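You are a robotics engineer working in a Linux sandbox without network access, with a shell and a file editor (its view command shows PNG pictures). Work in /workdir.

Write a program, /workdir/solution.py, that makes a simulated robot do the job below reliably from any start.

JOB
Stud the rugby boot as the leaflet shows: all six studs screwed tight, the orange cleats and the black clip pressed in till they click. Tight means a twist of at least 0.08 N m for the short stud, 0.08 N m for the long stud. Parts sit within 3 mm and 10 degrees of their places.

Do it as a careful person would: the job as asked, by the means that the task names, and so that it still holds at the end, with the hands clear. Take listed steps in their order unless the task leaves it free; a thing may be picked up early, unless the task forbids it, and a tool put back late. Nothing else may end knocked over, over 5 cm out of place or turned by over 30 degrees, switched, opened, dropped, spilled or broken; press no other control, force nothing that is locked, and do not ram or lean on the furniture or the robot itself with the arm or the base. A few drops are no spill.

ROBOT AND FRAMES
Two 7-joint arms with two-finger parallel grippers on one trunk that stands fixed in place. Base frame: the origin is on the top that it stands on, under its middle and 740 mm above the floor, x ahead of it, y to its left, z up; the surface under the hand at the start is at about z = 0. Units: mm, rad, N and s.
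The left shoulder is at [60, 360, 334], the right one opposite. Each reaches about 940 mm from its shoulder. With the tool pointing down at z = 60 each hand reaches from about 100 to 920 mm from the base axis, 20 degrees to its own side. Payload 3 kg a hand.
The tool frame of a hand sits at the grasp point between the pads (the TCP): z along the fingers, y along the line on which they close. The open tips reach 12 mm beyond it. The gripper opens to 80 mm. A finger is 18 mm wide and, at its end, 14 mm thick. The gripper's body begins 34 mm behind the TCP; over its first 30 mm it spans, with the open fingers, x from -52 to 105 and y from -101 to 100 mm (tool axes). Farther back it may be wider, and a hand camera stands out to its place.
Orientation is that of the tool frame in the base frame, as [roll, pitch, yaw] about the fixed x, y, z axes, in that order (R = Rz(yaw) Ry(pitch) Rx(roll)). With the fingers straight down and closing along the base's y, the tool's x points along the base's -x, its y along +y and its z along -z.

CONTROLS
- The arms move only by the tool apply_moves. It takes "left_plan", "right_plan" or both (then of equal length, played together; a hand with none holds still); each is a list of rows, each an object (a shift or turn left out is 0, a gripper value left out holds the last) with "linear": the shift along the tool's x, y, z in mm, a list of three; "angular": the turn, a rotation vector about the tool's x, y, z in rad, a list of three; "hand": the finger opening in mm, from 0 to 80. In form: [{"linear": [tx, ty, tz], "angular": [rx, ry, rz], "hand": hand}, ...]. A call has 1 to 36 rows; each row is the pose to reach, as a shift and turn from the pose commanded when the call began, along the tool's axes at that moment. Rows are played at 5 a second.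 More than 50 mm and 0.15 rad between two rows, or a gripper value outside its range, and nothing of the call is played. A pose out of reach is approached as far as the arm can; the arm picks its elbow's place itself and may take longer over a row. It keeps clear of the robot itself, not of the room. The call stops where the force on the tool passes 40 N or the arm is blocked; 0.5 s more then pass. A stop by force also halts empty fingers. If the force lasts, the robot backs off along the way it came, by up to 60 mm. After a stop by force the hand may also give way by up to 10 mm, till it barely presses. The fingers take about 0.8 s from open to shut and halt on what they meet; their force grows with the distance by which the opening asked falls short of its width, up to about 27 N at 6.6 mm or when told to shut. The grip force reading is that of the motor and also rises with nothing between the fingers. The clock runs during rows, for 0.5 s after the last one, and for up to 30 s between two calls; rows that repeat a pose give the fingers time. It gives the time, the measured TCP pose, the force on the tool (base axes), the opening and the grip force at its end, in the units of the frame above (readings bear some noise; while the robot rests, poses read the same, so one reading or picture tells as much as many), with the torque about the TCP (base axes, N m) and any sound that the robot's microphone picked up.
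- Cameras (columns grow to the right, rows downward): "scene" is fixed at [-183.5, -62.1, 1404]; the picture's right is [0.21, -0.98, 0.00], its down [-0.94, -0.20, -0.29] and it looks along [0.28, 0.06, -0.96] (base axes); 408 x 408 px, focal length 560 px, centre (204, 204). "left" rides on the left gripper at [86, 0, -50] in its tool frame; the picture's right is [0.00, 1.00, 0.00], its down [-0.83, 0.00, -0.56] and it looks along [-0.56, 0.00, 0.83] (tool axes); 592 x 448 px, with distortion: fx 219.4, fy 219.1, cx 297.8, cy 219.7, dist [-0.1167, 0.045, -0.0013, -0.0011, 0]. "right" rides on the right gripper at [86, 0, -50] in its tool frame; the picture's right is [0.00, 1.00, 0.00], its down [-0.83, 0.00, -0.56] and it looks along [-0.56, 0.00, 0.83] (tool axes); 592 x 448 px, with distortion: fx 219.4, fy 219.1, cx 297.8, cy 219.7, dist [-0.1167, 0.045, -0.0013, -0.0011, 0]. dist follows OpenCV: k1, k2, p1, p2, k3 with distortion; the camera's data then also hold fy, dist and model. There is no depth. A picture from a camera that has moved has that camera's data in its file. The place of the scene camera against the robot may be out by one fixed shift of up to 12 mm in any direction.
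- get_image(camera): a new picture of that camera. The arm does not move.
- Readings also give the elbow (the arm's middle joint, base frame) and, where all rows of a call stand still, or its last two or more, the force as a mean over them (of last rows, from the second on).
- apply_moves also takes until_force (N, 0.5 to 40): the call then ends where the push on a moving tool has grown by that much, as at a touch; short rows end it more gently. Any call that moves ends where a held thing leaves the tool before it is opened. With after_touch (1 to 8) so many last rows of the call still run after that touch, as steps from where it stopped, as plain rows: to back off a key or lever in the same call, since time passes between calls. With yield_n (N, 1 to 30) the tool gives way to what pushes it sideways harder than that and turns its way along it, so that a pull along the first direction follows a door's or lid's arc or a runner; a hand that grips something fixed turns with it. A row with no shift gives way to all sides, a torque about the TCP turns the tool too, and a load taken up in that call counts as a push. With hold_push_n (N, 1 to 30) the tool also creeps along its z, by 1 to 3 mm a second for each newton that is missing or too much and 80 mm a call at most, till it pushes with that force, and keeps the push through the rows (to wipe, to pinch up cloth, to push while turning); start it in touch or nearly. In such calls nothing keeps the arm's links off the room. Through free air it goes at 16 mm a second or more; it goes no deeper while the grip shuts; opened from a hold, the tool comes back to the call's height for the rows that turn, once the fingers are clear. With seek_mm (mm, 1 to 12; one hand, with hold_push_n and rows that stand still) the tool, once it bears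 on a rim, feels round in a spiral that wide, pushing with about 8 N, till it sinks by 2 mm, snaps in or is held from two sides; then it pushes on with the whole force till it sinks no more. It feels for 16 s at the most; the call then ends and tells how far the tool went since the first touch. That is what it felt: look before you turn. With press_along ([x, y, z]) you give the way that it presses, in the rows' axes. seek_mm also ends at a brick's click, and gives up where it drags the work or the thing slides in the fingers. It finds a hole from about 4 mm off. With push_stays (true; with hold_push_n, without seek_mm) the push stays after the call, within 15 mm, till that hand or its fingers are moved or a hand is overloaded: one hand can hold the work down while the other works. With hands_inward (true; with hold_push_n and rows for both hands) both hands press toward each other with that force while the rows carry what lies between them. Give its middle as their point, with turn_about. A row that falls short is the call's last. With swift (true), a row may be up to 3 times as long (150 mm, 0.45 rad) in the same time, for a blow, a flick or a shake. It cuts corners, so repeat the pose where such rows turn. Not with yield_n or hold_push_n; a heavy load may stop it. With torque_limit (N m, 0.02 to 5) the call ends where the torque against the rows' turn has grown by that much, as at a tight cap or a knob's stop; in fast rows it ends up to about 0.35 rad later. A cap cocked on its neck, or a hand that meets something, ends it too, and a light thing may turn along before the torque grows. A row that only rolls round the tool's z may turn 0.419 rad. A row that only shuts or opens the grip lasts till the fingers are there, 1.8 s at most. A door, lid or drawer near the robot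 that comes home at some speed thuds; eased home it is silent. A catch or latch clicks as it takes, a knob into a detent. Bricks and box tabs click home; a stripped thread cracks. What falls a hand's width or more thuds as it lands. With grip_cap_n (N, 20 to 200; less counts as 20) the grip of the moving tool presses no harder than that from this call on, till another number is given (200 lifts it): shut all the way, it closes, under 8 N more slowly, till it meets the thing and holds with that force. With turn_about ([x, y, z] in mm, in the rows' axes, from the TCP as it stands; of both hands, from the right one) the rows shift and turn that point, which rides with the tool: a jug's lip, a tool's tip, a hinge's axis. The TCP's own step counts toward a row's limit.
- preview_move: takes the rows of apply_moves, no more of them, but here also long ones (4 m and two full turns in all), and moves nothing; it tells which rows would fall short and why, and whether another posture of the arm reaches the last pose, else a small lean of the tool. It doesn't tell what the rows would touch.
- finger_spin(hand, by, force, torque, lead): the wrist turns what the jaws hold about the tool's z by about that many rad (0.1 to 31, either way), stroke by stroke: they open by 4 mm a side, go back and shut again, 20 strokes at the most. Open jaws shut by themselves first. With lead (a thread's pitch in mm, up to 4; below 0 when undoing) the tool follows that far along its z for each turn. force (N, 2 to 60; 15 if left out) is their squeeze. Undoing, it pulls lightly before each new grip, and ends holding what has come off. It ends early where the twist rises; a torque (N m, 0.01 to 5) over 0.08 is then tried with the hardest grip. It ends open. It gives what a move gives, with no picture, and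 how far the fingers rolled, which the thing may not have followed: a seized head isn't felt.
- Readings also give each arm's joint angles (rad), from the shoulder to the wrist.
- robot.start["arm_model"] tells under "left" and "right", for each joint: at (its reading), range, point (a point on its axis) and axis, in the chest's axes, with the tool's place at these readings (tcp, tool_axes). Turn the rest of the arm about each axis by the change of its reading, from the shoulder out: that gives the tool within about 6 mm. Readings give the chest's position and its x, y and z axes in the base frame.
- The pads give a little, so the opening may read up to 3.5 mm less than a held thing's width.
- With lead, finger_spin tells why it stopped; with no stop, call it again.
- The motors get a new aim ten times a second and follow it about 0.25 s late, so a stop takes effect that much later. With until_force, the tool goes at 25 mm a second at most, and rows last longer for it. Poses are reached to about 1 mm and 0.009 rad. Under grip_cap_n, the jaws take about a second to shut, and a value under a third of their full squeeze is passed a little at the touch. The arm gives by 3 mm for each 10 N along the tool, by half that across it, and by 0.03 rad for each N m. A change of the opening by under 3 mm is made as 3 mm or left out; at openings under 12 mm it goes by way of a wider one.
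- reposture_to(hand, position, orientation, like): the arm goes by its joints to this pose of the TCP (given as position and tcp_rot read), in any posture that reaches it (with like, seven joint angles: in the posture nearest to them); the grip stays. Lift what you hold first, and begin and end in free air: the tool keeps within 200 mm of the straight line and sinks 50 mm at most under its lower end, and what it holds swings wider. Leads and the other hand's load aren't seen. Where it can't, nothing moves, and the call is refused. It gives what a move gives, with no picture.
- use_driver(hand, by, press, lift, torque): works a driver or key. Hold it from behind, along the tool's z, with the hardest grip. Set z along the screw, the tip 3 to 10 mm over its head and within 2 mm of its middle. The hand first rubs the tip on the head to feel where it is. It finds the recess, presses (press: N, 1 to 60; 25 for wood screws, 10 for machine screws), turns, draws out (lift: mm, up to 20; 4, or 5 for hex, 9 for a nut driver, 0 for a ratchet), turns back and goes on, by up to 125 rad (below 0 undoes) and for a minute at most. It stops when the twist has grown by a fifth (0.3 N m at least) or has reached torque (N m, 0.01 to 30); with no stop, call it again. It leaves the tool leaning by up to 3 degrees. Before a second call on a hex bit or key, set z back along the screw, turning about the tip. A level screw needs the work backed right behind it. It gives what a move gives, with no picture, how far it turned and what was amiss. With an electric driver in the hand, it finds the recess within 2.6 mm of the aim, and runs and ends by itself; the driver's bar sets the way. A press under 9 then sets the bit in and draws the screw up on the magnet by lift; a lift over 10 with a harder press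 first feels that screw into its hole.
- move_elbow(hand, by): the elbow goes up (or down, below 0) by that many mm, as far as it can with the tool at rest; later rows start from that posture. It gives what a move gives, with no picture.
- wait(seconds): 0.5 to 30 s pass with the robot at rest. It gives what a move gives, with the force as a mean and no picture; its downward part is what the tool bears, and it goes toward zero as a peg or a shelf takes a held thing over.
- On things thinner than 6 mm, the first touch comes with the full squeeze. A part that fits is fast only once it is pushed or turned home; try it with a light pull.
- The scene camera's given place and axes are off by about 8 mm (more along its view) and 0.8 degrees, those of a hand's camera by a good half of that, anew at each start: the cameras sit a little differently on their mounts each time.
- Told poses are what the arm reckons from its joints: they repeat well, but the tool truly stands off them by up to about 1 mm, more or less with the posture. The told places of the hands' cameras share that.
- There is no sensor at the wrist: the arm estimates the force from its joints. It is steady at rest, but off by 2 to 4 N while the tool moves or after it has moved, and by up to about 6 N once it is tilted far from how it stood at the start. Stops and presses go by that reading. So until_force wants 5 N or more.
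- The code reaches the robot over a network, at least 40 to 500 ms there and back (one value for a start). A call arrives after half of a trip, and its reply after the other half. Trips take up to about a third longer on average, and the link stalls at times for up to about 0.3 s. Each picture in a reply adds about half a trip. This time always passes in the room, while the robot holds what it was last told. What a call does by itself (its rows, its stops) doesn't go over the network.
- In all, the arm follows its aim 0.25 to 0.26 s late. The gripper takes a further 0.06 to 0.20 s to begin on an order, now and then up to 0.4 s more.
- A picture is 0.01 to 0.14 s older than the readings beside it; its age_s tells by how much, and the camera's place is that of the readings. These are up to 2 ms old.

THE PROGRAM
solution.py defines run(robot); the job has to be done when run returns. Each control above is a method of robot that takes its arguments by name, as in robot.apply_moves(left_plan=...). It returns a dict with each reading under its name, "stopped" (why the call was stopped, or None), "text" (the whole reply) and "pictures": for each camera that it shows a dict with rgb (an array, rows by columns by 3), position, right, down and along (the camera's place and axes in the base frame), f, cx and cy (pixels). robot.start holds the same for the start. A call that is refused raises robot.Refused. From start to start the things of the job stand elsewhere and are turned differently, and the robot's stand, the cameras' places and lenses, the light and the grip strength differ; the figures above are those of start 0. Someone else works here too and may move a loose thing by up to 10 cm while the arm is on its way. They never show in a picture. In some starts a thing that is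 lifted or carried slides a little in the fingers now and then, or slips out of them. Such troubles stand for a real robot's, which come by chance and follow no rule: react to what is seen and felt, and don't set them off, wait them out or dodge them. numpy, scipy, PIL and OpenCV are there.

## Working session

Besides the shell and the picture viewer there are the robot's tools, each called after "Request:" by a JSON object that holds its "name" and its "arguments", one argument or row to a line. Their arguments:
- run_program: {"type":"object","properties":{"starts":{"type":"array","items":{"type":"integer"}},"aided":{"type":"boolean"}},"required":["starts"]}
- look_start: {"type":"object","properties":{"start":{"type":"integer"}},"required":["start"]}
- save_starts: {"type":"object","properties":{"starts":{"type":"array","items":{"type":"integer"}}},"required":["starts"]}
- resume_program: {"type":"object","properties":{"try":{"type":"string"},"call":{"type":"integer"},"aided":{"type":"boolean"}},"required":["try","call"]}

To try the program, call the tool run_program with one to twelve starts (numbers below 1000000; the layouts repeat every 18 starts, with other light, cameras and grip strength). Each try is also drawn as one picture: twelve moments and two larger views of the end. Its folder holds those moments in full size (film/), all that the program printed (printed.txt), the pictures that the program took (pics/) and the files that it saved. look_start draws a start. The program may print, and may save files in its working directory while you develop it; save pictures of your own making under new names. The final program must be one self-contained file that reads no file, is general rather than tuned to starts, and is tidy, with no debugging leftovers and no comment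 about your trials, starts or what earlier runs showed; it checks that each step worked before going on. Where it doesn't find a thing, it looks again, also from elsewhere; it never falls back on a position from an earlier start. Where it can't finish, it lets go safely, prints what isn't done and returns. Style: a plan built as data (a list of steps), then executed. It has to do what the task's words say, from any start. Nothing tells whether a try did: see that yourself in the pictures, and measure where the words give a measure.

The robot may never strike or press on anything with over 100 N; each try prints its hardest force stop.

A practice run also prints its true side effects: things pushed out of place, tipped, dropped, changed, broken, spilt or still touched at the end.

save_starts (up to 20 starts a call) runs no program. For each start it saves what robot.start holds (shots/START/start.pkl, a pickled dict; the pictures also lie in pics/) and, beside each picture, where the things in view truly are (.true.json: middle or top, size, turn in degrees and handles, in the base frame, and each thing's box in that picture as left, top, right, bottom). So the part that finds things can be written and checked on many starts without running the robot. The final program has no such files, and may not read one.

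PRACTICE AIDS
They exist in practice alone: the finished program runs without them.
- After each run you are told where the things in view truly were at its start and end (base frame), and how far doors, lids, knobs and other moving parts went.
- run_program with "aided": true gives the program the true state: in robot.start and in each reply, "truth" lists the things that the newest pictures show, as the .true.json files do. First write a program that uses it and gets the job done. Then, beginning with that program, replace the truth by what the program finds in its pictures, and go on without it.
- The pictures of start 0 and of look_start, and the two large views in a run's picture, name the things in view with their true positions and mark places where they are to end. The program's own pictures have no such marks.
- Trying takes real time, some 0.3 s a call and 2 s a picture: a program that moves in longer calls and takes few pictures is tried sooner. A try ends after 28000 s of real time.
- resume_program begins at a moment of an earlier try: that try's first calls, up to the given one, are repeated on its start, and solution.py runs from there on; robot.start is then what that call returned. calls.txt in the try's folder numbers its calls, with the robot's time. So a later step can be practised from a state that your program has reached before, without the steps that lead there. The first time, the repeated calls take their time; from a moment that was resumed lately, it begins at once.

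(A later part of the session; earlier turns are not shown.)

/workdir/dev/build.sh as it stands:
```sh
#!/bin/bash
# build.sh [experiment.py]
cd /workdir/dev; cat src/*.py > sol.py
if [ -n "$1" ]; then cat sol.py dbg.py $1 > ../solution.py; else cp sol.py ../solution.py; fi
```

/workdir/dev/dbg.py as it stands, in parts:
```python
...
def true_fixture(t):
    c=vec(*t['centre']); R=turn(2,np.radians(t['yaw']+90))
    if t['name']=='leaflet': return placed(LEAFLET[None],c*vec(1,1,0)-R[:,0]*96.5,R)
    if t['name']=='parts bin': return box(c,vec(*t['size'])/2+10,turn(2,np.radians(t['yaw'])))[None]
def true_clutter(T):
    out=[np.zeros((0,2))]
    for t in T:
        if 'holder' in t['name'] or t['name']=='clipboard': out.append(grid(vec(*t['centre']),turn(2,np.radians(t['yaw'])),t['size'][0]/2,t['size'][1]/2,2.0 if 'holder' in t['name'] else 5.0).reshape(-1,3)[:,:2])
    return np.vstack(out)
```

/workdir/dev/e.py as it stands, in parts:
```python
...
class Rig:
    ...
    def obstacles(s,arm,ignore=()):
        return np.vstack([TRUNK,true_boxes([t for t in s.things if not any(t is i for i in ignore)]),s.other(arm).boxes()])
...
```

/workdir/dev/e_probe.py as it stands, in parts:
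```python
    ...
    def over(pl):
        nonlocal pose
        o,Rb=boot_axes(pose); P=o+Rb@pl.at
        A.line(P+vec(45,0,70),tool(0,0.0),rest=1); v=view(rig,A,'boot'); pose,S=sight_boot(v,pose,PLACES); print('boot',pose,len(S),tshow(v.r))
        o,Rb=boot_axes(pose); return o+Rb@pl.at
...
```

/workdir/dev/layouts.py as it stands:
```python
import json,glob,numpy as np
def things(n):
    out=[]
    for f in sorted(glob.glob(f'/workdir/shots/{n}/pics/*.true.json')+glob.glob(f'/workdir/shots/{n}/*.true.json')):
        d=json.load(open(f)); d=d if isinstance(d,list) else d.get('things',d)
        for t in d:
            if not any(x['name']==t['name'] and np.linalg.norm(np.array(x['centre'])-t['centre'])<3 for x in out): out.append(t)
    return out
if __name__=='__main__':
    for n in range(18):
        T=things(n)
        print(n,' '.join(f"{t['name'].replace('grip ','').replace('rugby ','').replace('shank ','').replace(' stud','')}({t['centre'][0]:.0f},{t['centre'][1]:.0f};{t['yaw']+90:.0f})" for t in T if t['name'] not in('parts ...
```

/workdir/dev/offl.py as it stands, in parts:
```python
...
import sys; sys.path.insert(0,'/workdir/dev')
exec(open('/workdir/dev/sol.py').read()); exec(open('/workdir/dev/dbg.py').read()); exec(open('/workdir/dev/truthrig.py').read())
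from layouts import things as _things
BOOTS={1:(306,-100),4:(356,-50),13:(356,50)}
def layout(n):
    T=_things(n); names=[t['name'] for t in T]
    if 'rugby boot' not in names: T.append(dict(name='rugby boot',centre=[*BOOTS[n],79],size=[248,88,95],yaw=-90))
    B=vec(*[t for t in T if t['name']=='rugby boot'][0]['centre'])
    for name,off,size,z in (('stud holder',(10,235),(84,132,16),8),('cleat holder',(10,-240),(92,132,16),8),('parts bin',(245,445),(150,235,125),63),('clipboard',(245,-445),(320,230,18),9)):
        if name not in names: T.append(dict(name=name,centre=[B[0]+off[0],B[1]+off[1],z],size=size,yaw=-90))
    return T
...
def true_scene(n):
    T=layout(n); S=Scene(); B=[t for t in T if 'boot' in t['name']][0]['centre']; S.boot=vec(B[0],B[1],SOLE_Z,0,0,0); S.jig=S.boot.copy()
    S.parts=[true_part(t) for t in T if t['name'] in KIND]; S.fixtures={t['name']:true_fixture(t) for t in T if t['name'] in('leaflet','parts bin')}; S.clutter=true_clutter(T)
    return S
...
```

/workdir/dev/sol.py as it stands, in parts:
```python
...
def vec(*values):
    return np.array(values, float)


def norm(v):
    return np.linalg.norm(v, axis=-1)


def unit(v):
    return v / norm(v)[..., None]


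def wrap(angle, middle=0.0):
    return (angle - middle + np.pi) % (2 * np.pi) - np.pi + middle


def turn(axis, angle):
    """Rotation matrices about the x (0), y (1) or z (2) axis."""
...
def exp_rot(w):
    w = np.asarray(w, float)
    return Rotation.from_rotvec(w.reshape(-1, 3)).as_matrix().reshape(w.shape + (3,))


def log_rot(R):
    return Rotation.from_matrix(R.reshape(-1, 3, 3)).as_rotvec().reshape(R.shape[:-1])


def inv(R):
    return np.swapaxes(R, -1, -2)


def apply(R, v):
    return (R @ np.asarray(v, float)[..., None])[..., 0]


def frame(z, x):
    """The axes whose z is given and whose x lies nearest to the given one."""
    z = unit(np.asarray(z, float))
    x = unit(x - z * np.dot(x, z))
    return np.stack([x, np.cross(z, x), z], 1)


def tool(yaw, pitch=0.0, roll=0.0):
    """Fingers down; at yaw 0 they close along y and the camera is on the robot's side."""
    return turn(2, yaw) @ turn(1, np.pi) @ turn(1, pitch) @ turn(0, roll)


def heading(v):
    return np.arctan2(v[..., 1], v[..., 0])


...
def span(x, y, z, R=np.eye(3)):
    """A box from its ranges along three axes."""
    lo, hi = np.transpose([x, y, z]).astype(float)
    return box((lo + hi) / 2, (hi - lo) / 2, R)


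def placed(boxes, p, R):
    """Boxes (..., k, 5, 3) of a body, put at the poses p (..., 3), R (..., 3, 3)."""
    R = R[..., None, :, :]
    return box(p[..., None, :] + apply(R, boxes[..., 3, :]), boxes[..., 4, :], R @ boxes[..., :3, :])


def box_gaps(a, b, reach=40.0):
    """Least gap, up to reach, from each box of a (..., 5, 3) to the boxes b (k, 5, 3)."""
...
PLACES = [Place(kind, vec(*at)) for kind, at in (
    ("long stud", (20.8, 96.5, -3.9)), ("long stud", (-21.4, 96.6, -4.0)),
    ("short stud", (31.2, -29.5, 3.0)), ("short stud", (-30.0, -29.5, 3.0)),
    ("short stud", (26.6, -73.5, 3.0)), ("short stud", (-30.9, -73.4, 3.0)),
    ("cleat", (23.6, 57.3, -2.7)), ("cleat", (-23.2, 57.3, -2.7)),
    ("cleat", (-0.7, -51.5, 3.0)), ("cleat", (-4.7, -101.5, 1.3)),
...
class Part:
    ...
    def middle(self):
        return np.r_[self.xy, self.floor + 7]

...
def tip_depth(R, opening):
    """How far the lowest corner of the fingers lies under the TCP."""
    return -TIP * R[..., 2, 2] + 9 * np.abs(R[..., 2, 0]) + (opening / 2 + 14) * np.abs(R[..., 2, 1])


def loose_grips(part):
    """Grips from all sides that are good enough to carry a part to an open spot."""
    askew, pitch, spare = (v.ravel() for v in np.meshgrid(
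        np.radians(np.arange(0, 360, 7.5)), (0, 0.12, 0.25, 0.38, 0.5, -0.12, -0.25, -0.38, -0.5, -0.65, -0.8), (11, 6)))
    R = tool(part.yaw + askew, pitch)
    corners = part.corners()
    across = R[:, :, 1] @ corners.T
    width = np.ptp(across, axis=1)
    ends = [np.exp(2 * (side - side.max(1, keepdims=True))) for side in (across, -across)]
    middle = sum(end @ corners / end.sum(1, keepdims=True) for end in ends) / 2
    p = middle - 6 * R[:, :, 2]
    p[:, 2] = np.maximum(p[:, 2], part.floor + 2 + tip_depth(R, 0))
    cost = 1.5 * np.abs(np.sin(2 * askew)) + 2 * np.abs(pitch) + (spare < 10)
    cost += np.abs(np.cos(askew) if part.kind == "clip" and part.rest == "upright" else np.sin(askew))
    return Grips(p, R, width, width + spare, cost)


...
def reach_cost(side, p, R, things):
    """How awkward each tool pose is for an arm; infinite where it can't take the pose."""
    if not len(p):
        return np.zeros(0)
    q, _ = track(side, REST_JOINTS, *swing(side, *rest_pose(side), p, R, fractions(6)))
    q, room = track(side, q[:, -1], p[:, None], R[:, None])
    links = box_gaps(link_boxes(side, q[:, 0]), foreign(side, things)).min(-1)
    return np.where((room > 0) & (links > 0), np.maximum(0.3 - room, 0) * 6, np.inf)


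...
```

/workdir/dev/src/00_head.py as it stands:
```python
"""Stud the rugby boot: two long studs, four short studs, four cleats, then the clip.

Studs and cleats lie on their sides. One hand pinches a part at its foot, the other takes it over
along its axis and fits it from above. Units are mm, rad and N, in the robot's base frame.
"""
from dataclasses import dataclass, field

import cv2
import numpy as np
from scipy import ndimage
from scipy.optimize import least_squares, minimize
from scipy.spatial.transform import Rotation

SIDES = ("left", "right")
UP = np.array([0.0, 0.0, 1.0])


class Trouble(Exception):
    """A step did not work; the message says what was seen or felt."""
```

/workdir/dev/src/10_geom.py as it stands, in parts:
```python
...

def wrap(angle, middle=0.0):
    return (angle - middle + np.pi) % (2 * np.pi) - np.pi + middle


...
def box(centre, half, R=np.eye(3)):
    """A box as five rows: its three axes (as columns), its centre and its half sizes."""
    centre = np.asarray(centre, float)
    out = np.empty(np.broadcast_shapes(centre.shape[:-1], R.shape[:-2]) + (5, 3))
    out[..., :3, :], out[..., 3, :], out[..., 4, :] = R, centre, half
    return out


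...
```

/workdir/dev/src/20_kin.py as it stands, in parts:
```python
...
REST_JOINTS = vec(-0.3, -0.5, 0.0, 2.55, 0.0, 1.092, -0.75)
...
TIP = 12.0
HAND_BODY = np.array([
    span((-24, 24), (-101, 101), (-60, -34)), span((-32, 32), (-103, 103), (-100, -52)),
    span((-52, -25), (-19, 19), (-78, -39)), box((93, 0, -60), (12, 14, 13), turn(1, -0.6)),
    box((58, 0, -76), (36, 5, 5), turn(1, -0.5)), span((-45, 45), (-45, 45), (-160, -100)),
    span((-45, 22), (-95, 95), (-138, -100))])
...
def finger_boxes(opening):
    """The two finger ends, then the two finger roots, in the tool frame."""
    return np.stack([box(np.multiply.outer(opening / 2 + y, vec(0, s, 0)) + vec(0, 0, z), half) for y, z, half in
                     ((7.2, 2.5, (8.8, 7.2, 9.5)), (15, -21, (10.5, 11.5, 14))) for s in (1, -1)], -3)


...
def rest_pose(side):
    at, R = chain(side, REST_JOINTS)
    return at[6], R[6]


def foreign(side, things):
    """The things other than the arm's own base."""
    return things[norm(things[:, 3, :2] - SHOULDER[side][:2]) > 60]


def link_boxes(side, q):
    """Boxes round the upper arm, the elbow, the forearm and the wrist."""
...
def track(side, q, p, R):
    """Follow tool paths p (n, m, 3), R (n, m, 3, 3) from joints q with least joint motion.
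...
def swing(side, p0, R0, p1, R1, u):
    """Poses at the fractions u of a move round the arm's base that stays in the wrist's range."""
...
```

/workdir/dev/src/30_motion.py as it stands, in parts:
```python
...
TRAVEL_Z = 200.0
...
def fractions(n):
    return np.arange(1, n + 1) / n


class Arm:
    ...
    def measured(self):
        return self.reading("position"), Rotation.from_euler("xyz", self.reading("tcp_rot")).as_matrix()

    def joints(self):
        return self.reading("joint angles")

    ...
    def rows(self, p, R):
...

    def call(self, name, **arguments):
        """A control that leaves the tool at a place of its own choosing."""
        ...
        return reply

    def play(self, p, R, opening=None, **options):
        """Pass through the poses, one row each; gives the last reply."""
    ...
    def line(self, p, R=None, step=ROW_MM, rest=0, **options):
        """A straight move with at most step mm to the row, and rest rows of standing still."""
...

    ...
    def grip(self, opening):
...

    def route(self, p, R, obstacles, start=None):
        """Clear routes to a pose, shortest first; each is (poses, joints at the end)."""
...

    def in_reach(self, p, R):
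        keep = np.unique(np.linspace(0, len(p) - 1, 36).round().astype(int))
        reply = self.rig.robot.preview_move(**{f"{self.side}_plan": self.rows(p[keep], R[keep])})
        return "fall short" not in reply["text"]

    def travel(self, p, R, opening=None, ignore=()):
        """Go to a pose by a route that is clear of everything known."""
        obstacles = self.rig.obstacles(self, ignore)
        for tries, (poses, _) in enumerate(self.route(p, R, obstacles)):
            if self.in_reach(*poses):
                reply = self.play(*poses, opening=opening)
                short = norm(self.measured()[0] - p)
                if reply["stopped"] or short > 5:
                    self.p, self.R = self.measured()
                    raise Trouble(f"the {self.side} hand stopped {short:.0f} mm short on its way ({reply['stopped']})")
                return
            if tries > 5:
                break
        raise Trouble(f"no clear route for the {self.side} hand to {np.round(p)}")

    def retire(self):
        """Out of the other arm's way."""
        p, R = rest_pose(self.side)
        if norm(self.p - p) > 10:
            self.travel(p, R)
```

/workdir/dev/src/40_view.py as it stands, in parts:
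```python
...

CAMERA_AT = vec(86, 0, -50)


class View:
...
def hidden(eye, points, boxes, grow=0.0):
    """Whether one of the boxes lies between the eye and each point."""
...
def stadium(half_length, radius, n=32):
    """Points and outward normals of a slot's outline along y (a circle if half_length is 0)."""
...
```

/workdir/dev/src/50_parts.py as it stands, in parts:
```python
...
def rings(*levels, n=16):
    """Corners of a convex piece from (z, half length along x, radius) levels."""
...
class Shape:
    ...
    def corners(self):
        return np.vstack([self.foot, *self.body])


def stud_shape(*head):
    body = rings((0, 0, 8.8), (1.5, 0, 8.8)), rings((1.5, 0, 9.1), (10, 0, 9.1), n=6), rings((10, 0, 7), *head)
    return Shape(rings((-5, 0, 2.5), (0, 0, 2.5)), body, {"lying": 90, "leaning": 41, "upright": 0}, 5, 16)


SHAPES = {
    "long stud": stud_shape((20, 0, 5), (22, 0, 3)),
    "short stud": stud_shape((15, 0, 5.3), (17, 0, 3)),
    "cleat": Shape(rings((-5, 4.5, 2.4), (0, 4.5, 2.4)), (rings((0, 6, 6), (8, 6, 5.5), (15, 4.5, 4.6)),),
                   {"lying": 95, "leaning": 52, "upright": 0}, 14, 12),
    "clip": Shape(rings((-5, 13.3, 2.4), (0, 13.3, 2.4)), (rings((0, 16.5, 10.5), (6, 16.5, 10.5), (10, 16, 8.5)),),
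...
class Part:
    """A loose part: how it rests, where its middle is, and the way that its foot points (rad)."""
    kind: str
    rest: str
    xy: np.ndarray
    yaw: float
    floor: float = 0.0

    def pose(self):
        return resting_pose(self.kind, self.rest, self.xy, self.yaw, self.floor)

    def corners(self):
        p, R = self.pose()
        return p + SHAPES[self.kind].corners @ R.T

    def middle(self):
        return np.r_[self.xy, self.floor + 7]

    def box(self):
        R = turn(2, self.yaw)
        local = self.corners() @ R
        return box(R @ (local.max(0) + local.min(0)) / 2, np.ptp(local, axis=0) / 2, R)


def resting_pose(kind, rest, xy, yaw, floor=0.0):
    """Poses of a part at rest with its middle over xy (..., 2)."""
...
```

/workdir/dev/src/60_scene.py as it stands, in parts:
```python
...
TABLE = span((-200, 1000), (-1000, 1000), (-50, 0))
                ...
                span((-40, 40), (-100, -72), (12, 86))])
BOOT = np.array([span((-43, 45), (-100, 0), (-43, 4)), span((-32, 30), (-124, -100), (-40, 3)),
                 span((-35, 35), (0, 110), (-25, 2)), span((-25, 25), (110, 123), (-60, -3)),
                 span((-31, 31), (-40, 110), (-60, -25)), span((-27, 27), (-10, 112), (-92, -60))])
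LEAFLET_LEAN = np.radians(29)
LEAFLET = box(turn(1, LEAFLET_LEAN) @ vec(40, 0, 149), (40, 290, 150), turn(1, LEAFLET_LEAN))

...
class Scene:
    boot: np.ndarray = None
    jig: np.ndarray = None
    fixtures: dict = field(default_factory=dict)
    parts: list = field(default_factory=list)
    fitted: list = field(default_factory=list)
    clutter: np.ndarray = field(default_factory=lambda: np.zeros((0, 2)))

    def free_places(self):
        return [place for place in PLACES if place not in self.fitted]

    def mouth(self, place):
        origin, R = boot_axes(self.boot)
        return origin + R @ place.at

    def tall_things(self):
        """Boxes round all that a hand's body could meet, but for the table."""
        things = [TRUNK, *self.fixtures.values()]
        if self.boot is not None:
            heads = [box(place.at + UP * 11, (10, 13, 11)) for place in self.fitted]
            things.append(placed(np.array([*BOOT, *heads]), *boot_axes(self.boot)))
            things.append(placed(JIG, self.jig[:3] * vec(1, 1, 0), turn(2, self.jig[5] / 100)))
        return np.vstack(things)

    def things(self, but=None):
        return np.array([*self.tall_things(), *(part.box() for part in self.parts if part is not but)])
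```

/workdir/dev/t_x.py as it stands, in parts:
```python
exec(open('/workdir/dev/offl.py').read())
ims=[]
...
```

```bash
cd /workdir/dev; python3 - <<'E'
p='src/30_motion.py'; s=open(p).read()
old=s[s.index("    def in_reach("):]
new='''    def in_reach(self, p, R):
        keep = np.unique(np.linspace(0, len(p) - 1, 36).round().astype(int))
        reply = self.rig.robot.preview_move(**{f"{self.side}_plan": self.rows(p[keep], R[keep])})
        return "fall short" not in reply["text"]

    def reach(self, p, R, onward=None, ignore=None):
        """Go to a pose by a clear route, if there is one and a further point can be reached from there."""
        for (ps, Rs), _ in islice(self.route(p, R, self.rig.obstacles(self, ignore)), 3):
            further = [] if onward is None else [(p + onward) / 2, onward]
            if self.in_reach(np.array([*ps, *further]), np.array([*Rs, *[R] * len(further)])):
                reply = self.play(ps, Rs)
                short = norm(self.measured()[0] - p)
                if reply["stopped"] or short > 6:
                    self.p, self.R = self.measured()
                    raise Trouble(f"the {self.side} hand stopped {short:.0f} mm short on its way ({reply['stopped']})")
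                return True
        return False

    def travel(self, p, R, onward=None):
        """Go to a pose, if need be by way of the rest pose."""
        if not (self.reach(p, R, onward) or self.retire() and self.reach(p, R, onward)):
            raise Trouble(f"no clear route for the {self.side} hand to {np.round(p)}")

    def retire(self):
        """Go out of the other arm's way and into the usual posture; tells whether that took a move."""
        p, R = rest_pose(self.side)
        if norm(self.p - p) < 10:
            return False
        if not self.reach(p, R):
            self.line(self.p + UP * max(TRAVEL_Z + 110 - self.p[2], 0), until_force=15)
        if norm(self.p - p) > 10 or np.abs(self.joints() - REST_JOINTS).max() > 0.3:
            self.call("reposture_to", hand=self.side, position=p.tolist(), like=REST_JOINTS.tolist(),
                      orientation=Rotation.from_matrix(R).as_euler("xyz").tolist())
        return True
'''
s=s.replace(old,new)
open(p,'w').write(s)
p='src/00_head.py'; s=open(p).read()
s=s.replace("from dataclasses import dataclass, field\n","from dataclasses import dataclass, field, replace\nfrom itertools import islice\n")
open(p,'w').write(s)
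p='src/60_scene.py'; s=open(p).read()
old=s[s.index("BOOT = np.array"):s.index("LEAFLET_LEAN =")]
s=s.replace(old,'''BOOT = np.array([span((-43, 45), (-100, 0), (-43, 4)), span((-32, 30), (-124, -100), (-40, 3)),
                 span((-34, 34), (0, 110), (-28, 2)), span((-25, 25), (110, 123), (-60, -3)),
                 span((-31, 31), (-50, 110), (-43, -28)), span((-27, 27), (-40, 110), (-62, -43)),
                 span((-23, 23), (-10, 112), (-92, -62))])
''')
s=s.replace("    clutter: np.ndarray = field(default_factory=lambda: np.zeros((0, 2)))\n","    flats: list = field(default_factory=list)\n")
s=s.replace("np.array([*self.tall_things(), *(part","np.array([*self.tall_things(), *self.flats, *(part")
open(p,'w').write(s)
p='src/50_parts.py'; s=open(p).read()
s=s.replace('''    floor: float = 0.0

    def pose''','''    floor: float = 0.0
    seen_by: str = None

    def pose''')
s=s.replace('''        return np.vstack([self.foot, *self.body])
''','''        return np.vstack([self.foot, *self.body])

    @property
    def ready(self):
        """The rest from which the part can be taken for fitting."""
        return next(iter(self.rests))
''')
s=s.replace("rings((1.5, 0, 9.1), (10, 0, 9.1), n=6)","rings((1.5, 0, 9.1), (6, 0, 9.1), (10, 0, 9.1), n=6)")
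open(p,'w').write(s)
E
cat > src/65_plan.py <<'E'


# ---------------------------------------------------------------- choosing grips, spots and views

HOVER = 40.0
SEAT_TO_TCP = 13.5
PITCHES = np.arange(-0.84, 0.57, 0.07)


@dataclass
class Poses:
    """Tool poses, each with its opening, its cost and the way by which the hand comes and leaves."""
    p: np.ndarray
    R: np.ndarray
    opening: np.ndarray
    cost: np.ndarray
    back: np.ndarray
    width: np.ndarray

    @classmethod
    def of(cls, p, R, opening, cost=0.0, width=0.0):
        n = np.zeros(len(p))
        return cls(p, R, opening + n, cost + n, np.zeros_like(p), width + n)

    def __getitem__(self, index):
        return Poses(*(v[index] for v in vars(self).values()))

    def __len__(self):
        return len(self.cost)

    def hover(self):
        return self.p + self.back * HOVER


def combinations(*values):
    return [v.ravel() for v in np.meshgrid(*values)]


def tip_depth(R):
    """How far the lowest corner of the fingers lies under the TCP."""
    return -TIP * R[..., 2, 2] + 9 * np.abs(R[..., 2, 0])


def righting(part, closing, pitch):
    """For grips with these closing axes: the pitch to add so that the part comes nearest to its
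    ready rest, and the angle that is then left."""
    shape = SHAPES[part.kind]
    tilt = np.radians(shape.rests[shape.ready])
    ups = np.array([[0, s * np.sin(tilt), np.cos(tilt)] for s in (1, -1)]) @ part.pose()[1].T
    best = np.arctan2(np.cross(ups[:, None], UP)[:, 0] @ closing.T, ups[:, 2:])
    added = np.clip(pitch + best, -0.8, 0.42 if part.rest != shape.ready else 0.8) - pitch
    added = np.clip(pitch + added, -0.45 if part.rest != shape.ready else -0.9, None) - pitch
    left = np.arccos(np.clip(apply(exp_rot(added[..., None] * closing), ups[:, None])[..., 2], -1, 1))
    return np.take_along_axis(added, left.argmin(0)[None], 0)[0], left.min(0)


def loose_grips(part):
    """Grips from all sides that are good enough to carry a part to an open spot."""
    askew, pitch, shift, spare = combinations(np.radians(np.arange(0, 360, 7.5)), PITCHES, (0, -4, 4), (13, 7))
    R = tool(part.yaw + askew, pitch)
    corners = part.corners()
    across = R[:, :, 1] @ corners.T
    weights = [np.exp(2 * (side - side.max(1, keepdims=True))) for side in (across, -across)]
    near, far = (weight @ corners / weight.sum(1, keepdims=True) for weight in weights)
    p = (near + far) / 2 - 6 * R[:, :, 2] + shift[:, None] * unit(R[:, :, 0] * vec(1, 1, 0))
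    p[:, 2] = np.maximum(p[:, 2], part.floor + 1.8 + tip_depth(R))
    local = (corners - p[:, None]) @ R
    inside = np.minimum(TIP - local[..., 2], 9 - np.abs(local[..., 0]))
    cover = np.min([np.where(weight > 0.2, inside, -9).max(1) for weight in weights], 0)
    width = np.ptp(across, axis=1)
    slant = norm(np.cross(unit(near - far), R[:, :, 1]))
    cost = (4 * slant + 2 * np.abs(pitch) + 0.2 * np.abs(shift) + (spare < 10) + 0.3 * np.maximum(4 - cover, 0) ** 2
            + np.abs(np.cos(askew) if part.kind == "clip" else np.sin(askew)) + 15 * righting(part, R[:, :, 1], pitch)[1])
    return Poses.of(p, R, width + spare, cost, width)[(cover > 0) & (width + spare <= 80)]


def final_holds(kind):
    """Tool poses in the frame of a part at its ready rest, from which it gets fitted or handed over."""
    shape = SHAPES[kind]
    if shape.ready == "upright":
        return [(vec(0, 0, SEAT_TO_TCP), tool(yaw), shape.grip_width) for yaw in (0, np.pi)]
    return [(vec(0, 8.0 if kind == "cleat" else 6.3, -10.5), frame(vec(0, -1, 0), -UP), shape.foot_width)]


def held_at(kind, p, R):
    """The grips that give the final holds on a part at the poses p (n, 3), R (n, 3, 3); hold by hold."""
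    holds = final_holds(kind)
    width = np.repeat([width for _, _, width in holds], len(p))
    return Poses.of(np.vstack([p + R @ at for at, _, _ in holds]), np.vstack([R @ axes for _, axes, _ in holds]),
                    width + 10, width=width)


def room_for(p, R, opening, things):
    """The room round the hand at each pose; room beside the fingers counts double."""
    if not len(p):
        return np.zeros(0)
    body = box_gaps(placed(HAND_BODY, p, R), np.array([*things, TABLE]), 25).min(-1)
    return np.minimum(body, 2 * box_gaps(placed(finger_boxes(opening), p, R), things, 13).min(-1))


def with_room(poses, things, least):
    """The poses that have room, also on a short way out, with the cost of a tight fit added."""
    poses = poses[room_for(poses.p, poses.R, poses.opening, things) > least]
    best = np.zeros(len(poses))
    for back in (-poses.R[:, :, 2], UP + 0 * poses.p):
        room = np.min([room_for(poses.p + back * d, poses.R, poses.opening, things) for d in (0, 10, 24, HOVER)], 0)
        poses.back[room > best] = back[room > best]
        best = np.maximum(best, room)
    poses.cost = poses.cost + 30 / np.maximum(best, 1)
    return poses[best > least]


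def reach_cost(side, p, R, things):
    """How awkward each tool pose is for an arm; infinite where it can't take the pose."""
    if not len(p):
        return np.zeros(0)
    q, _ = track(side, REST_JOINTS, *swing(side, *rest_pose(side), p, R, fractions(6)))
    q, room = track(side, q[:, -1], p[:, None], R[:, None])
    links = box_gaps(link_boxes(side, q[:, 0]), foreign(side, things)).min(-1)
    return np.where((room > 0) & (links > 0), 8 * np.maximum(0.3 - room, 0) + 0.5 * np.abs(q[:, 0, 2]), np.inf)


def ranked(poses, things, handicaps):
    """(side, pose) pairs that the arms can reach, best first; handicaps gives a cost for each usable arm."""
    order = np.argsort(poses.cost)
    for k in range(0, len(order), 120):
        batch = poses[order[k:k + 120]]
        cost = np.array([handicap + batch.cost + np.maximum(*(reach_cost(side, p, batch.R, things)
                                                              for p in (batch.p, batch.hover())))
                         for side, handicap in handicaps.items()])
        for s, i in zip(*np.unravel_index(np.argsort(cost, axis=None), cost.shape)):
            if np.isfinite(cost[s, i]):
                yield list(handicaps)[s], batch[i]


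def set_downs(scene, part, grip, takers):
    """Tool poses that put a gripped part on an open spot from which one of the takers can get its
    final hold; also the pitch that this adds."""
    shape, things = SHAPES[part.kind], scene.things(part)
    added = righting(part, grip.R[None, :, 1], np.arcsin(-grip.R[2:, 0]))[0][0]
    tip = exp_rot(added * grip.R[:, 1])
    corners, axes = (part.corners() - grip.p) @ tip.T, tip @ part.pose()[1]
    facing = heading(-axes[:, 2]) if shape.ready == "lying" else heading(axes[:, 0]) + np.pi / 2
    spots = scene.open_spots(part)
    k, yaw = combinations(np.arange(len(spots)), np.radians(np.arange(0, 360, 20)))
    holds = held_at(part.kind, *resting_pose(part.kind, shape.ready, spots[k], yaw))[:len(k)]
    room = room_for(holds.p, holds.R, holds.opening, things)
    k, yaw, holds, room = (v[room > 14] for v in (k, yaw, holds, room))
    cost = np.min([handicap + reach_cost(side, holds.p, holds.R, things) for side, handicap in takers.items()], 0)
    spin = turn(2, yaw - facing)
    p = np.c_[spots[k], 0 * k] - spin @ ((corners.max(0) + corners.min(0)) / 2)
    p[:, 2] = max(0.6 - corners[:, 2].min(), 1.5 + tip_depth(tip @ grip.R))
    cost += (25 - room) / 4 + norm(spots[k] - part.xy) / 150 + 0.3 * np.abs(wrap(yaw - facing))
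    poses = Poses.of(p, spin @ tip @ grip.R, grip.width + 12, cost)
    return with_room(poses[np.isfinite(cost)], things, 5), Poses.of(np.c_[spots[k], yaw], spin, 0)


def view_poses(target, things, heights, near):
    """Tool poses from which the hand's camera sees a point from above, with the fingers open."""
    yaw, pitch, height, aside = combinations(np.radians(np.arange(0, 360, 22.5)), (0.0, 0.25), heights, np.arange(9))
    way = np.stack([np.cos(aside * np.pi / 4), np.sin(aside * np.pi / 4), 0 * aside], 1) * (aside > 0)[:, None]
    eye, R = target + height[:, None] * (UP + 0.3 * way), tool(yaw, pitch)
    sight = apply(inv(R @ CAMERA_AXES), target - eye)
    framed = (np.abs(sight[:, 0]) < 0.7 * sight[:, 2]) & (np.abs(sight[:, 1] / sight[:, 2] + 0.4) < 0.38)
    rim = target + 16 * stadium(0, 1, 6)[0]
    blocked = hidden(eye[:, None], rim + 0 * eye[:, None], things).mean(1)
    cost = height / 70 + (aside > 0) + 12 * blocked + 0.25 * norm(log_rot(near.T @ R))
    poses = Poses.of(eye - R @ CAMERA_AT, R, 80, cost)[framed & (blocked < 0.7)]
    return poses[room_for(poses.p, poses.R, poses.opening, things) > 12]
E
python3 - <<'E'
p='/workdir/dev/src/40_view.py'; s=open(p).read()
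s=s.replace("CAMERA_AT = vec(86, 0, -50)\n","CAMERA_AT = vec(86, 0, -50)\nCAMERA_AXES = frame(vec(-0.56, 0, 0.83), vec(0, 1, 0))\n")
open(p,'w').write(s)
E
```

```text
(no output)
```

```bash
cd /workdir/dev; python3 - <<'E'
p='src/65_plan.py'; s=open(p).read()
s=s.replace("PITCHES = np.arange(-0.84, 0.57, 0.07)","PITCHES = np.arange(-10, 13) * 0.07")
old=s[s.index("    best = np.arctan2(np.cross(ups"):s.index("    left = np.arccos")]
s=s.replace(old,"    added = np.clip(pitch + np.arctan2(np.cross(ups, UP) @ closing.T, ups[:, 2:]), -0.43, 0.75) - pitch\n")
s=s.replace('''    """Tool poses that put a gripped part on an open spot from which one of the takers can get its
    final hold; also the pitch that this adds."""''','''    """Tool poses that put a gripped part on an open spot where one of the takers can get its final hold."""''')
s=s.replace("    return with_room(poses[np.isfinite(cost)], things, 5), Poses.of(np.c_[spots[k], yaw], spin, 0)","    return with_room(poses[np.argsort(cost)[:min(400, np.isfinite(cost).sum())]], things, 5)")
open(p,'w').write(s)
p='src/60_scene.py'; s=open(p).read()
s+='''
    def open_spots(self, but):
        """Points of the bare table round the boot."""
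        x, y = combinations(np.arange(150, self.jig[0] + 120, 25), self.jig[1] + np.arange(-350, 351, 25))
        gaps = box_gaps(box(np.c_[x, y, 0 * x + 10], (20, 20, 10)), self.things(but))
        return np.c_[x, y][gaps > 12]
'''
open(p,'w').write(s)
p='src/65_plan.py'; s=open(p).read()
c='''def combinations(*values):
    return [v.ravel() for v in np.meshgrid(*values)]


'''
s=s.replace(c,''); open(p,'w').write(s)
p='src/10_geom.py'; s=open(p).read()
s=s.replace("def wrap(",c+"def wrap("); open(p,'w').write(s)
E
./build.sh; python3 - <<'E'
p='/workdir/dev/offl.py'; s=open(p).read()
s=s.replace("S.clutter=true_clutter(T)","S.flats=true_flats(T)")
s=s.replace("        if name not in names: T.append","        if name not in names and (n,name) in ODD: T.append(dict(name=name,size=size,**ODD[n,name]))\n        elif name not in names: T.append")
s=s.replace("def layout(n):","ODD={(12,'cleat holder'):dict(centre=[295,-150,8],yaw=-110),(17,'stud holder'):dict(centre=[345,215,8],yaw=-105)}\ndef layout(n):")
s+='''
def pushed(n):
    S=true_scene(n); lf=[t for t in layout(n) if t['name']=='leaflet'][0]; rel=lf['centre'][0]-S.boot[0]; lf['centre'][0]+=min(296-rel,42); lf['yaw']=-90; S.fixtures['leaflet']=true_fixture(lf); return S
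'''
open(p,'w').write(s)
p='/workdir/dev/dbg.py'; s=open(p).read()
s=s[:s.index('def true_clutter')]+'''def true_flats(T):
    return [box(vec(*t['centre']),vec(*t['size'])/2,turn(2,np.radians(t['yaw']))) for t in T if 'holder' in t['name'] or t['name']=='clipboard']
'''
open(p,'w').write(s)
E
cat > t_grip.py <<'E'
exec(open('/workdir/dev/offl.py').read())
H={'left':0,'right':0}
for n in eval(sys.argv[1]):
    S=pushed(n); s=''; t0=time.time(); S.fitted=PLACES[:6] if len(sys.argv)>2 else []
    for part in S.parts:
        th=S.things(part)
        g=with_room(loose_grips(part),th,1.5); r=next(ranked(g,th,H),None)
        if not r: s+=f'\n    NONE {part} clear={len(g)} boot={S.boot[:2]}'; continue
        side,b=r; sd=next(ranked(set_downs(S,part,b,H),th,{side:0}),None); vp=view_poses(part.middle(),th,(125,150,185,230),b.R); v=next(ranked(vp,th,{side:0}),None)
        if b.cost>5 or sd is None or v is None or v[1].cost>4.5 or sd[1].cost>5:
            s+=f"\n    {part.kind} {part.rest} {part.xy-S.boot[:2]} {side} cost {b.cost:.1f} room {room_for(b.p[None],b.R[None],b.opening[None],th)[0]:.1f} pitch {np.arcsin(-b.R[2,0]):.2f} askew {np.degrees(wrap(heading(-b.R[:,0])-part.yaw)):.0f} spare {b.opening-b.width:.0f}"
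            s+=f" | down {sd and (sd[1].p.round(),round(sd[1].cost,1))} | view {v and ((v[1].p+v[1].R@CAMERA_AT-part.middle()).round(),round(v[1].cost,1))}"
    print(n,round(time.time()-t0,1),s,flush=True)
E
(python3 t_grip.py "range(9)" > /tmp/a.txt 2>&1 &); python3 t_grip.py "range(9,18)" > /tmp/b.txt 2>&1; sleep 5; cat /tmp/a.txt /tmp/b.txt
```

```text
0 23.2 
    long stud lying [-57. 160.] right cost 5.9 room 11.0 pitch 0.42 askew -150 spare 13 | down (array([225., 275.,  18.]), np.float64(3.5)) | view (array([  0.,   0., 125.]), np.float64(2.2))
    short stud lying [-71. -40.] right cost 9.4 room 7.0 pitch 0.49 askew 38 spare 13 | down (array([ 304., -408.,   18.]), np.float64(6.1)) | view (array([  0.,   0., 230.]), np.float64(3.5))
    short stud lying [-99. 186.] right cost 2.6 room 21.0 pitch 0.07 askew -90 spare 13 | down (array([150., 125.,  16.]), np.float64(5.1)) | view (array([  0.,   0., 150.]), np.float64(2.8))
    cleat lying [ 72. 152.] left cost 3.5 room 18.0 pitch 0.35 askew -90 spare 13 | down (array([350., 103.,  17.]), np.float64(6.1)) | view (array([  0.,   0., 125.]), np.float64(2.2))
    cleat lying [ 87. -51.] right cost 7.6 room 6.0 pitch 0.28 askew 0 spare 7 | down (array([ 326., -378.,   16.]), np.float64(4.0)) | view (array([  0.,   0., 125.]), np.float64(2.4))
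    clip upright [-206. -141.] right cost 5.0 room 13.0 pitch -0.56 askew -165 spare 13 | down (array([ 277., -404.,   18.]), np.float64(6.0)) | view (array([  0.,   0., 125.]), np.float64(1.9))
1 28.8 
    cleat lying [  77. -101.] right cost 7.5 room 8.0 pitch 0.49 askew -90 spare 13 | down (array([ 374., -457.,   17.]), np.float64(6.4)) | view (array([  0.,   0., 125.]), np.float64(2.3))
2 32.2 
    long stud lying [87.  3.] right cost 6.0 room 9.0 pitch 0.28 askew -38 spare 13 | down (array([180.,  51.,  17.]), np.float64(3.3)) | view (array([  0.,   0., 125.]), np.float64(2.4))
    NONE Part(kind='short stud', rest='lying', xy=array([330., 101.]), yaw=np.float64(3.9269908169872414), floor=0, seen_by=None) clear=2 boot=[356. -50.]
    cleat lying [-72.  -5.] right cost 9.6 room 5.0 pitch 0.49 askew -128 spare 13 | down (array([176.,   4.,  17.]), np.float64(4.8)) | view (array([  0.,   0., 150.]), np.float64(2.7))
    clip upright [108. 105.] left cost 7.1 room 9.0 pitch 0.28 askew -38 spare 13 | down (array([176.,  26.,  16.]), np.float64(3.3)) | view (array([  0.,   0., 125.]), np.float64(2.2))
3 34.3 
    clip upright [116. -49.] right cost 9.7 room 5.0 pitch 0.14 askew -142 spare 13 | down (array([151.,  25.,  16.]), np.float64(3.5)) | view (array([  0.,   0., 150.]), np.float64(2.4))
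4 34.3 
    cleat lying [93. 11.] right cost 5.4 room 10.0 pitch 0.21 askew -128 spare 7 | down (array([177.,   0.,  16.]), np.float64(3.3)) | view (array([  0.,   0., 125.]), np.float64(2.4))
5 32.4 
    NONE Part(kind='short stud', rest='lying', xy=array([356., 304.]), yaw=np.float64(-0.29670597283903605), floor=0, seen_by=None) clear=0 boot=[356. 150.]
    short stud lying [  86. -102.] left cost 6.0 room 8.0 pitch 0.42 askew 45 spare 13 | down (array([201.,  -4.,  18.]), np.float64(3.6)) | view (array([ -0.,   0., 125.]), np.float64(2.2))
6 32.4 
    short stud lying [78.  7.] left cost 6.3 room 9.0 pitch 0.35 askew -45 spare 13 | down (array([183., -54.,  18.]), np.float64(3.8)) | view (array([  0.,   0., 125.]), np.float64(2.4))
    cleat lying [ -21. -160.] right cost 6.5 room 6.0 pitch 0.35 askew -172 spare 13 | down (array([ 425., -279.,   17.]), np.float64(2.6)) | view (array([  0.,   0., 125.]), np.float64(2.3))
    clip leaning [  60. -123.] right cost 16.8 room 2.0 pitch 0.42 askew 0 spare 13 | down (array([ 425., -300.,   18.]), np.float64(3.1)) | view (array([  0.,   0., 150.]), np.float64(4.6))
7 32.3 
    short stud lying [ 37. 178.] left cost 6.1 room 8.0 pitch 0.21 askew -98 spare 13 | down (array([199., -27.,  17.]), np.float64(4.1)) | view (array([  0.,   0., 125.]), np.float64(4.1))
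    short stud lying [-44. 157.] right cost 6.2 room 7.0 pitch -0.35 askew -83 spare 13 | down (array([174., 127.,  18.]), np.float64(3.2)) | view (array([  0.,   0., 125.]), np.float64(1.9))
    NONE Part(kind='cleat', rest='lying', xy=array([314., 226.]), yaw=np.float64(-0.5410520681182421), floor=12, seen_by=None) clear=0 boot=[356. 150.]
    cleat lying [ 82. -46.] left cost 8.8 room 7.0 pitch 0.28 askew 105 spare 13 | down (array([180.,  22.,  16.]), np.float64(3.3)) | view (array([  0.,   0., 125.]), np.float64(2.4))
8 24.5 
    cleat lying [  87. -105.] right cost 5.3 room 9.0 pitch 0.35 askew -128 spare 13 | down (array([150.,  77.,  17.]), np.float64(4.4)) | view (array([  0.,   0., 125.]), np.float64(2.4))
9 23.2 
    short stud lying [83.  7.] left cost 5.6 room 8.0 pitch 0.35 askew 97 spare 13 | down (array([ 302., -349.,   18.]), np.float64(4.1)) | view (array([  0.,   0., 125.]), np.float64(2.4))
    cleat lying [ 84. -50.] right cost 7.5 room 7.0 pitch 0.35 askew -105 spare 13 | down (array([ 398., -326.,   17.]), np.float64(4.5)) | view (array([  0.,   0., 125.]), np.float64(2.4))
    clip upright [-127.  -14.] right cost 8.1 room 7.0 pitch 0.28 askew -38 spare 13 | down (array([150., 123.,  16.]), np.float64(3.0)) | view (array([  0.,   0., 150.]), np.float64(2.4))
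10 36.6 
    short stud lying [ 37. 163.] left cost 6.9 room 6.0 pitch 0.35 askew 38 spare 13 | down (array([328., 502.,  18.]), np.float64(3.5)) | view (array([  0.,   0., 125.]), np.float64(2.1))
11 34.2 
    short stud lying [ 83. -48.] left cost 6.1 room 9.0 pitch 0.28 askew 45 spare 13 | down (array([ 333., -299.,   17.]), np.float64(3.6)) | view (array([  0.,   0., 125.]), np.float64(2.4))
12 38.0 
    long stud lying [  82. -114.] right cost 5.4 room 8.0 pitch 0.42 askew 0 spare 13 | down (array([ 352., -277.,   18.]), np.float64(3.5)) | view (array([ -0.,   0., 125.]), np.float64(2.3))
    short stud lying [71. 92.] left cost 5.3 room 11.0 pitch 0.42 askew -112 spare 13 | down (array([177.,  26.,  18.]), np.float64(3.8)) | view (array([  0.,   0., 125.]), np.float64(2.2))
    cleat lying [-72. -24.] left cost 10.8 room 7.0 pitch 0.49 askew 45 spare 13 | down (array([177.,  93.,  17.]), np.float64(5.0)) | view (array([  0.,   0., 125.]), np.float64(2.5))
13 31.1 
    long stud lying [80. -9.] left cost 8.2 room 6.0 pitch 0.42 askew -38 spare 13 | down (array([181.,  51.,  18.]), np.float64(3.7)) | view (array([  0.,   0., 125.]), np.float64(2.3))
    short stud lying [109. 313.] left cost 5.0 room 8.0 pitch -0.21 askew 150 spare 13 | down (array([476., 274.,  17.]), np.float64(2.3)) | view (array([  0.,   0., 125.]), np.float64(1.9))
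14 34.0 
    NONE Part(kind='cleat', rest='lying', xy=array([299., -21.]), yaw=np.float64(-0.6981317007977318), floor=0, seen_by=None) clear=4 boot=[356. -50.]
15 22.4 
    long stud lying [-98.   5.] left cost 9.1 room 4.0 pitch 0.28 askew 90 spare 13 | down (array([ 250., -351.,   17.]), np.float64(6.5)) | view (array([  0.,   0., 230.]), np.float64(3.4))
    long stud lying [135. 111.] left cost 1.9 room 16.0 pitch 0.00 askew 0 spare 13 | down (array([ 371., -226.,   15.]), np.float64(5.3)) | view (array([  0.,   0., 150.]), np.float64(2.4))
    short stud lying [-75. 247.] right cost 6.7 room 6.0 pitch 0.28 askew -38 spare 13 | down (array([ 378., -252.,   17.]), np.float64(7.0)) | view (array([  0.,   0., 125.]), np.float64(2.2))
    NONE Part(kind='short stud', rest='lying', xy=array([272., 151.]), yaw=np.float64(2.2863813201125716), floor=0, seen_by=None) clear=0 boot=[256.   0.]
    cleat lying [  67. -157.] left cost 3.4 room 15.0 pitch 0.21 askew 30 spare 13 | down None | view (array([  0.,   0., 125.]), np.float64(2.1))
    cleat lying [-113.  -82.] left cost 3.5 room 14.0 pitch 0.00 askew -60 spare 13 | down (array([ 375., -250.,   14.]), np.float64(5.9)) | view (array([  0.,   0., 125.]), np.float64(2.3))
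    clip upright [99. 27.] left cost 6.7 room 10.0 pitch 0.14 askew -38 spare 13 | down (array([ 374., -201.,   16.]), np.float64(4.8)) | view (array([  0.,   0., 125.]), np.float64(2.3))
16 30.9 
    short stud lying [-90. -59.] right cost 5.6 room 8.0 pitch -0.77 askew -180 spare 13 | down None | view (array([  0.,   0., 125.]), np.float64(2.0))
    cleat lying [-69.  59.] right cost 6.7 room 7.0 pitch 0.35 askew -15 spare 13 | down (array([174., 173.,  17.]), np.float64(2.7)) | view (array([  0.,   0., 125.]), np.float64(2.3))
17 29.7 
    short stud leaning [ 71. 194.] left cost 12.6 room 12.0 pitch -0.14 askew -38 spare 13 | down (array([453., 201.,  18.]), np.float64(1.6)) | view (array([  0.,   0., 125.]), np.float64(1.8))
```

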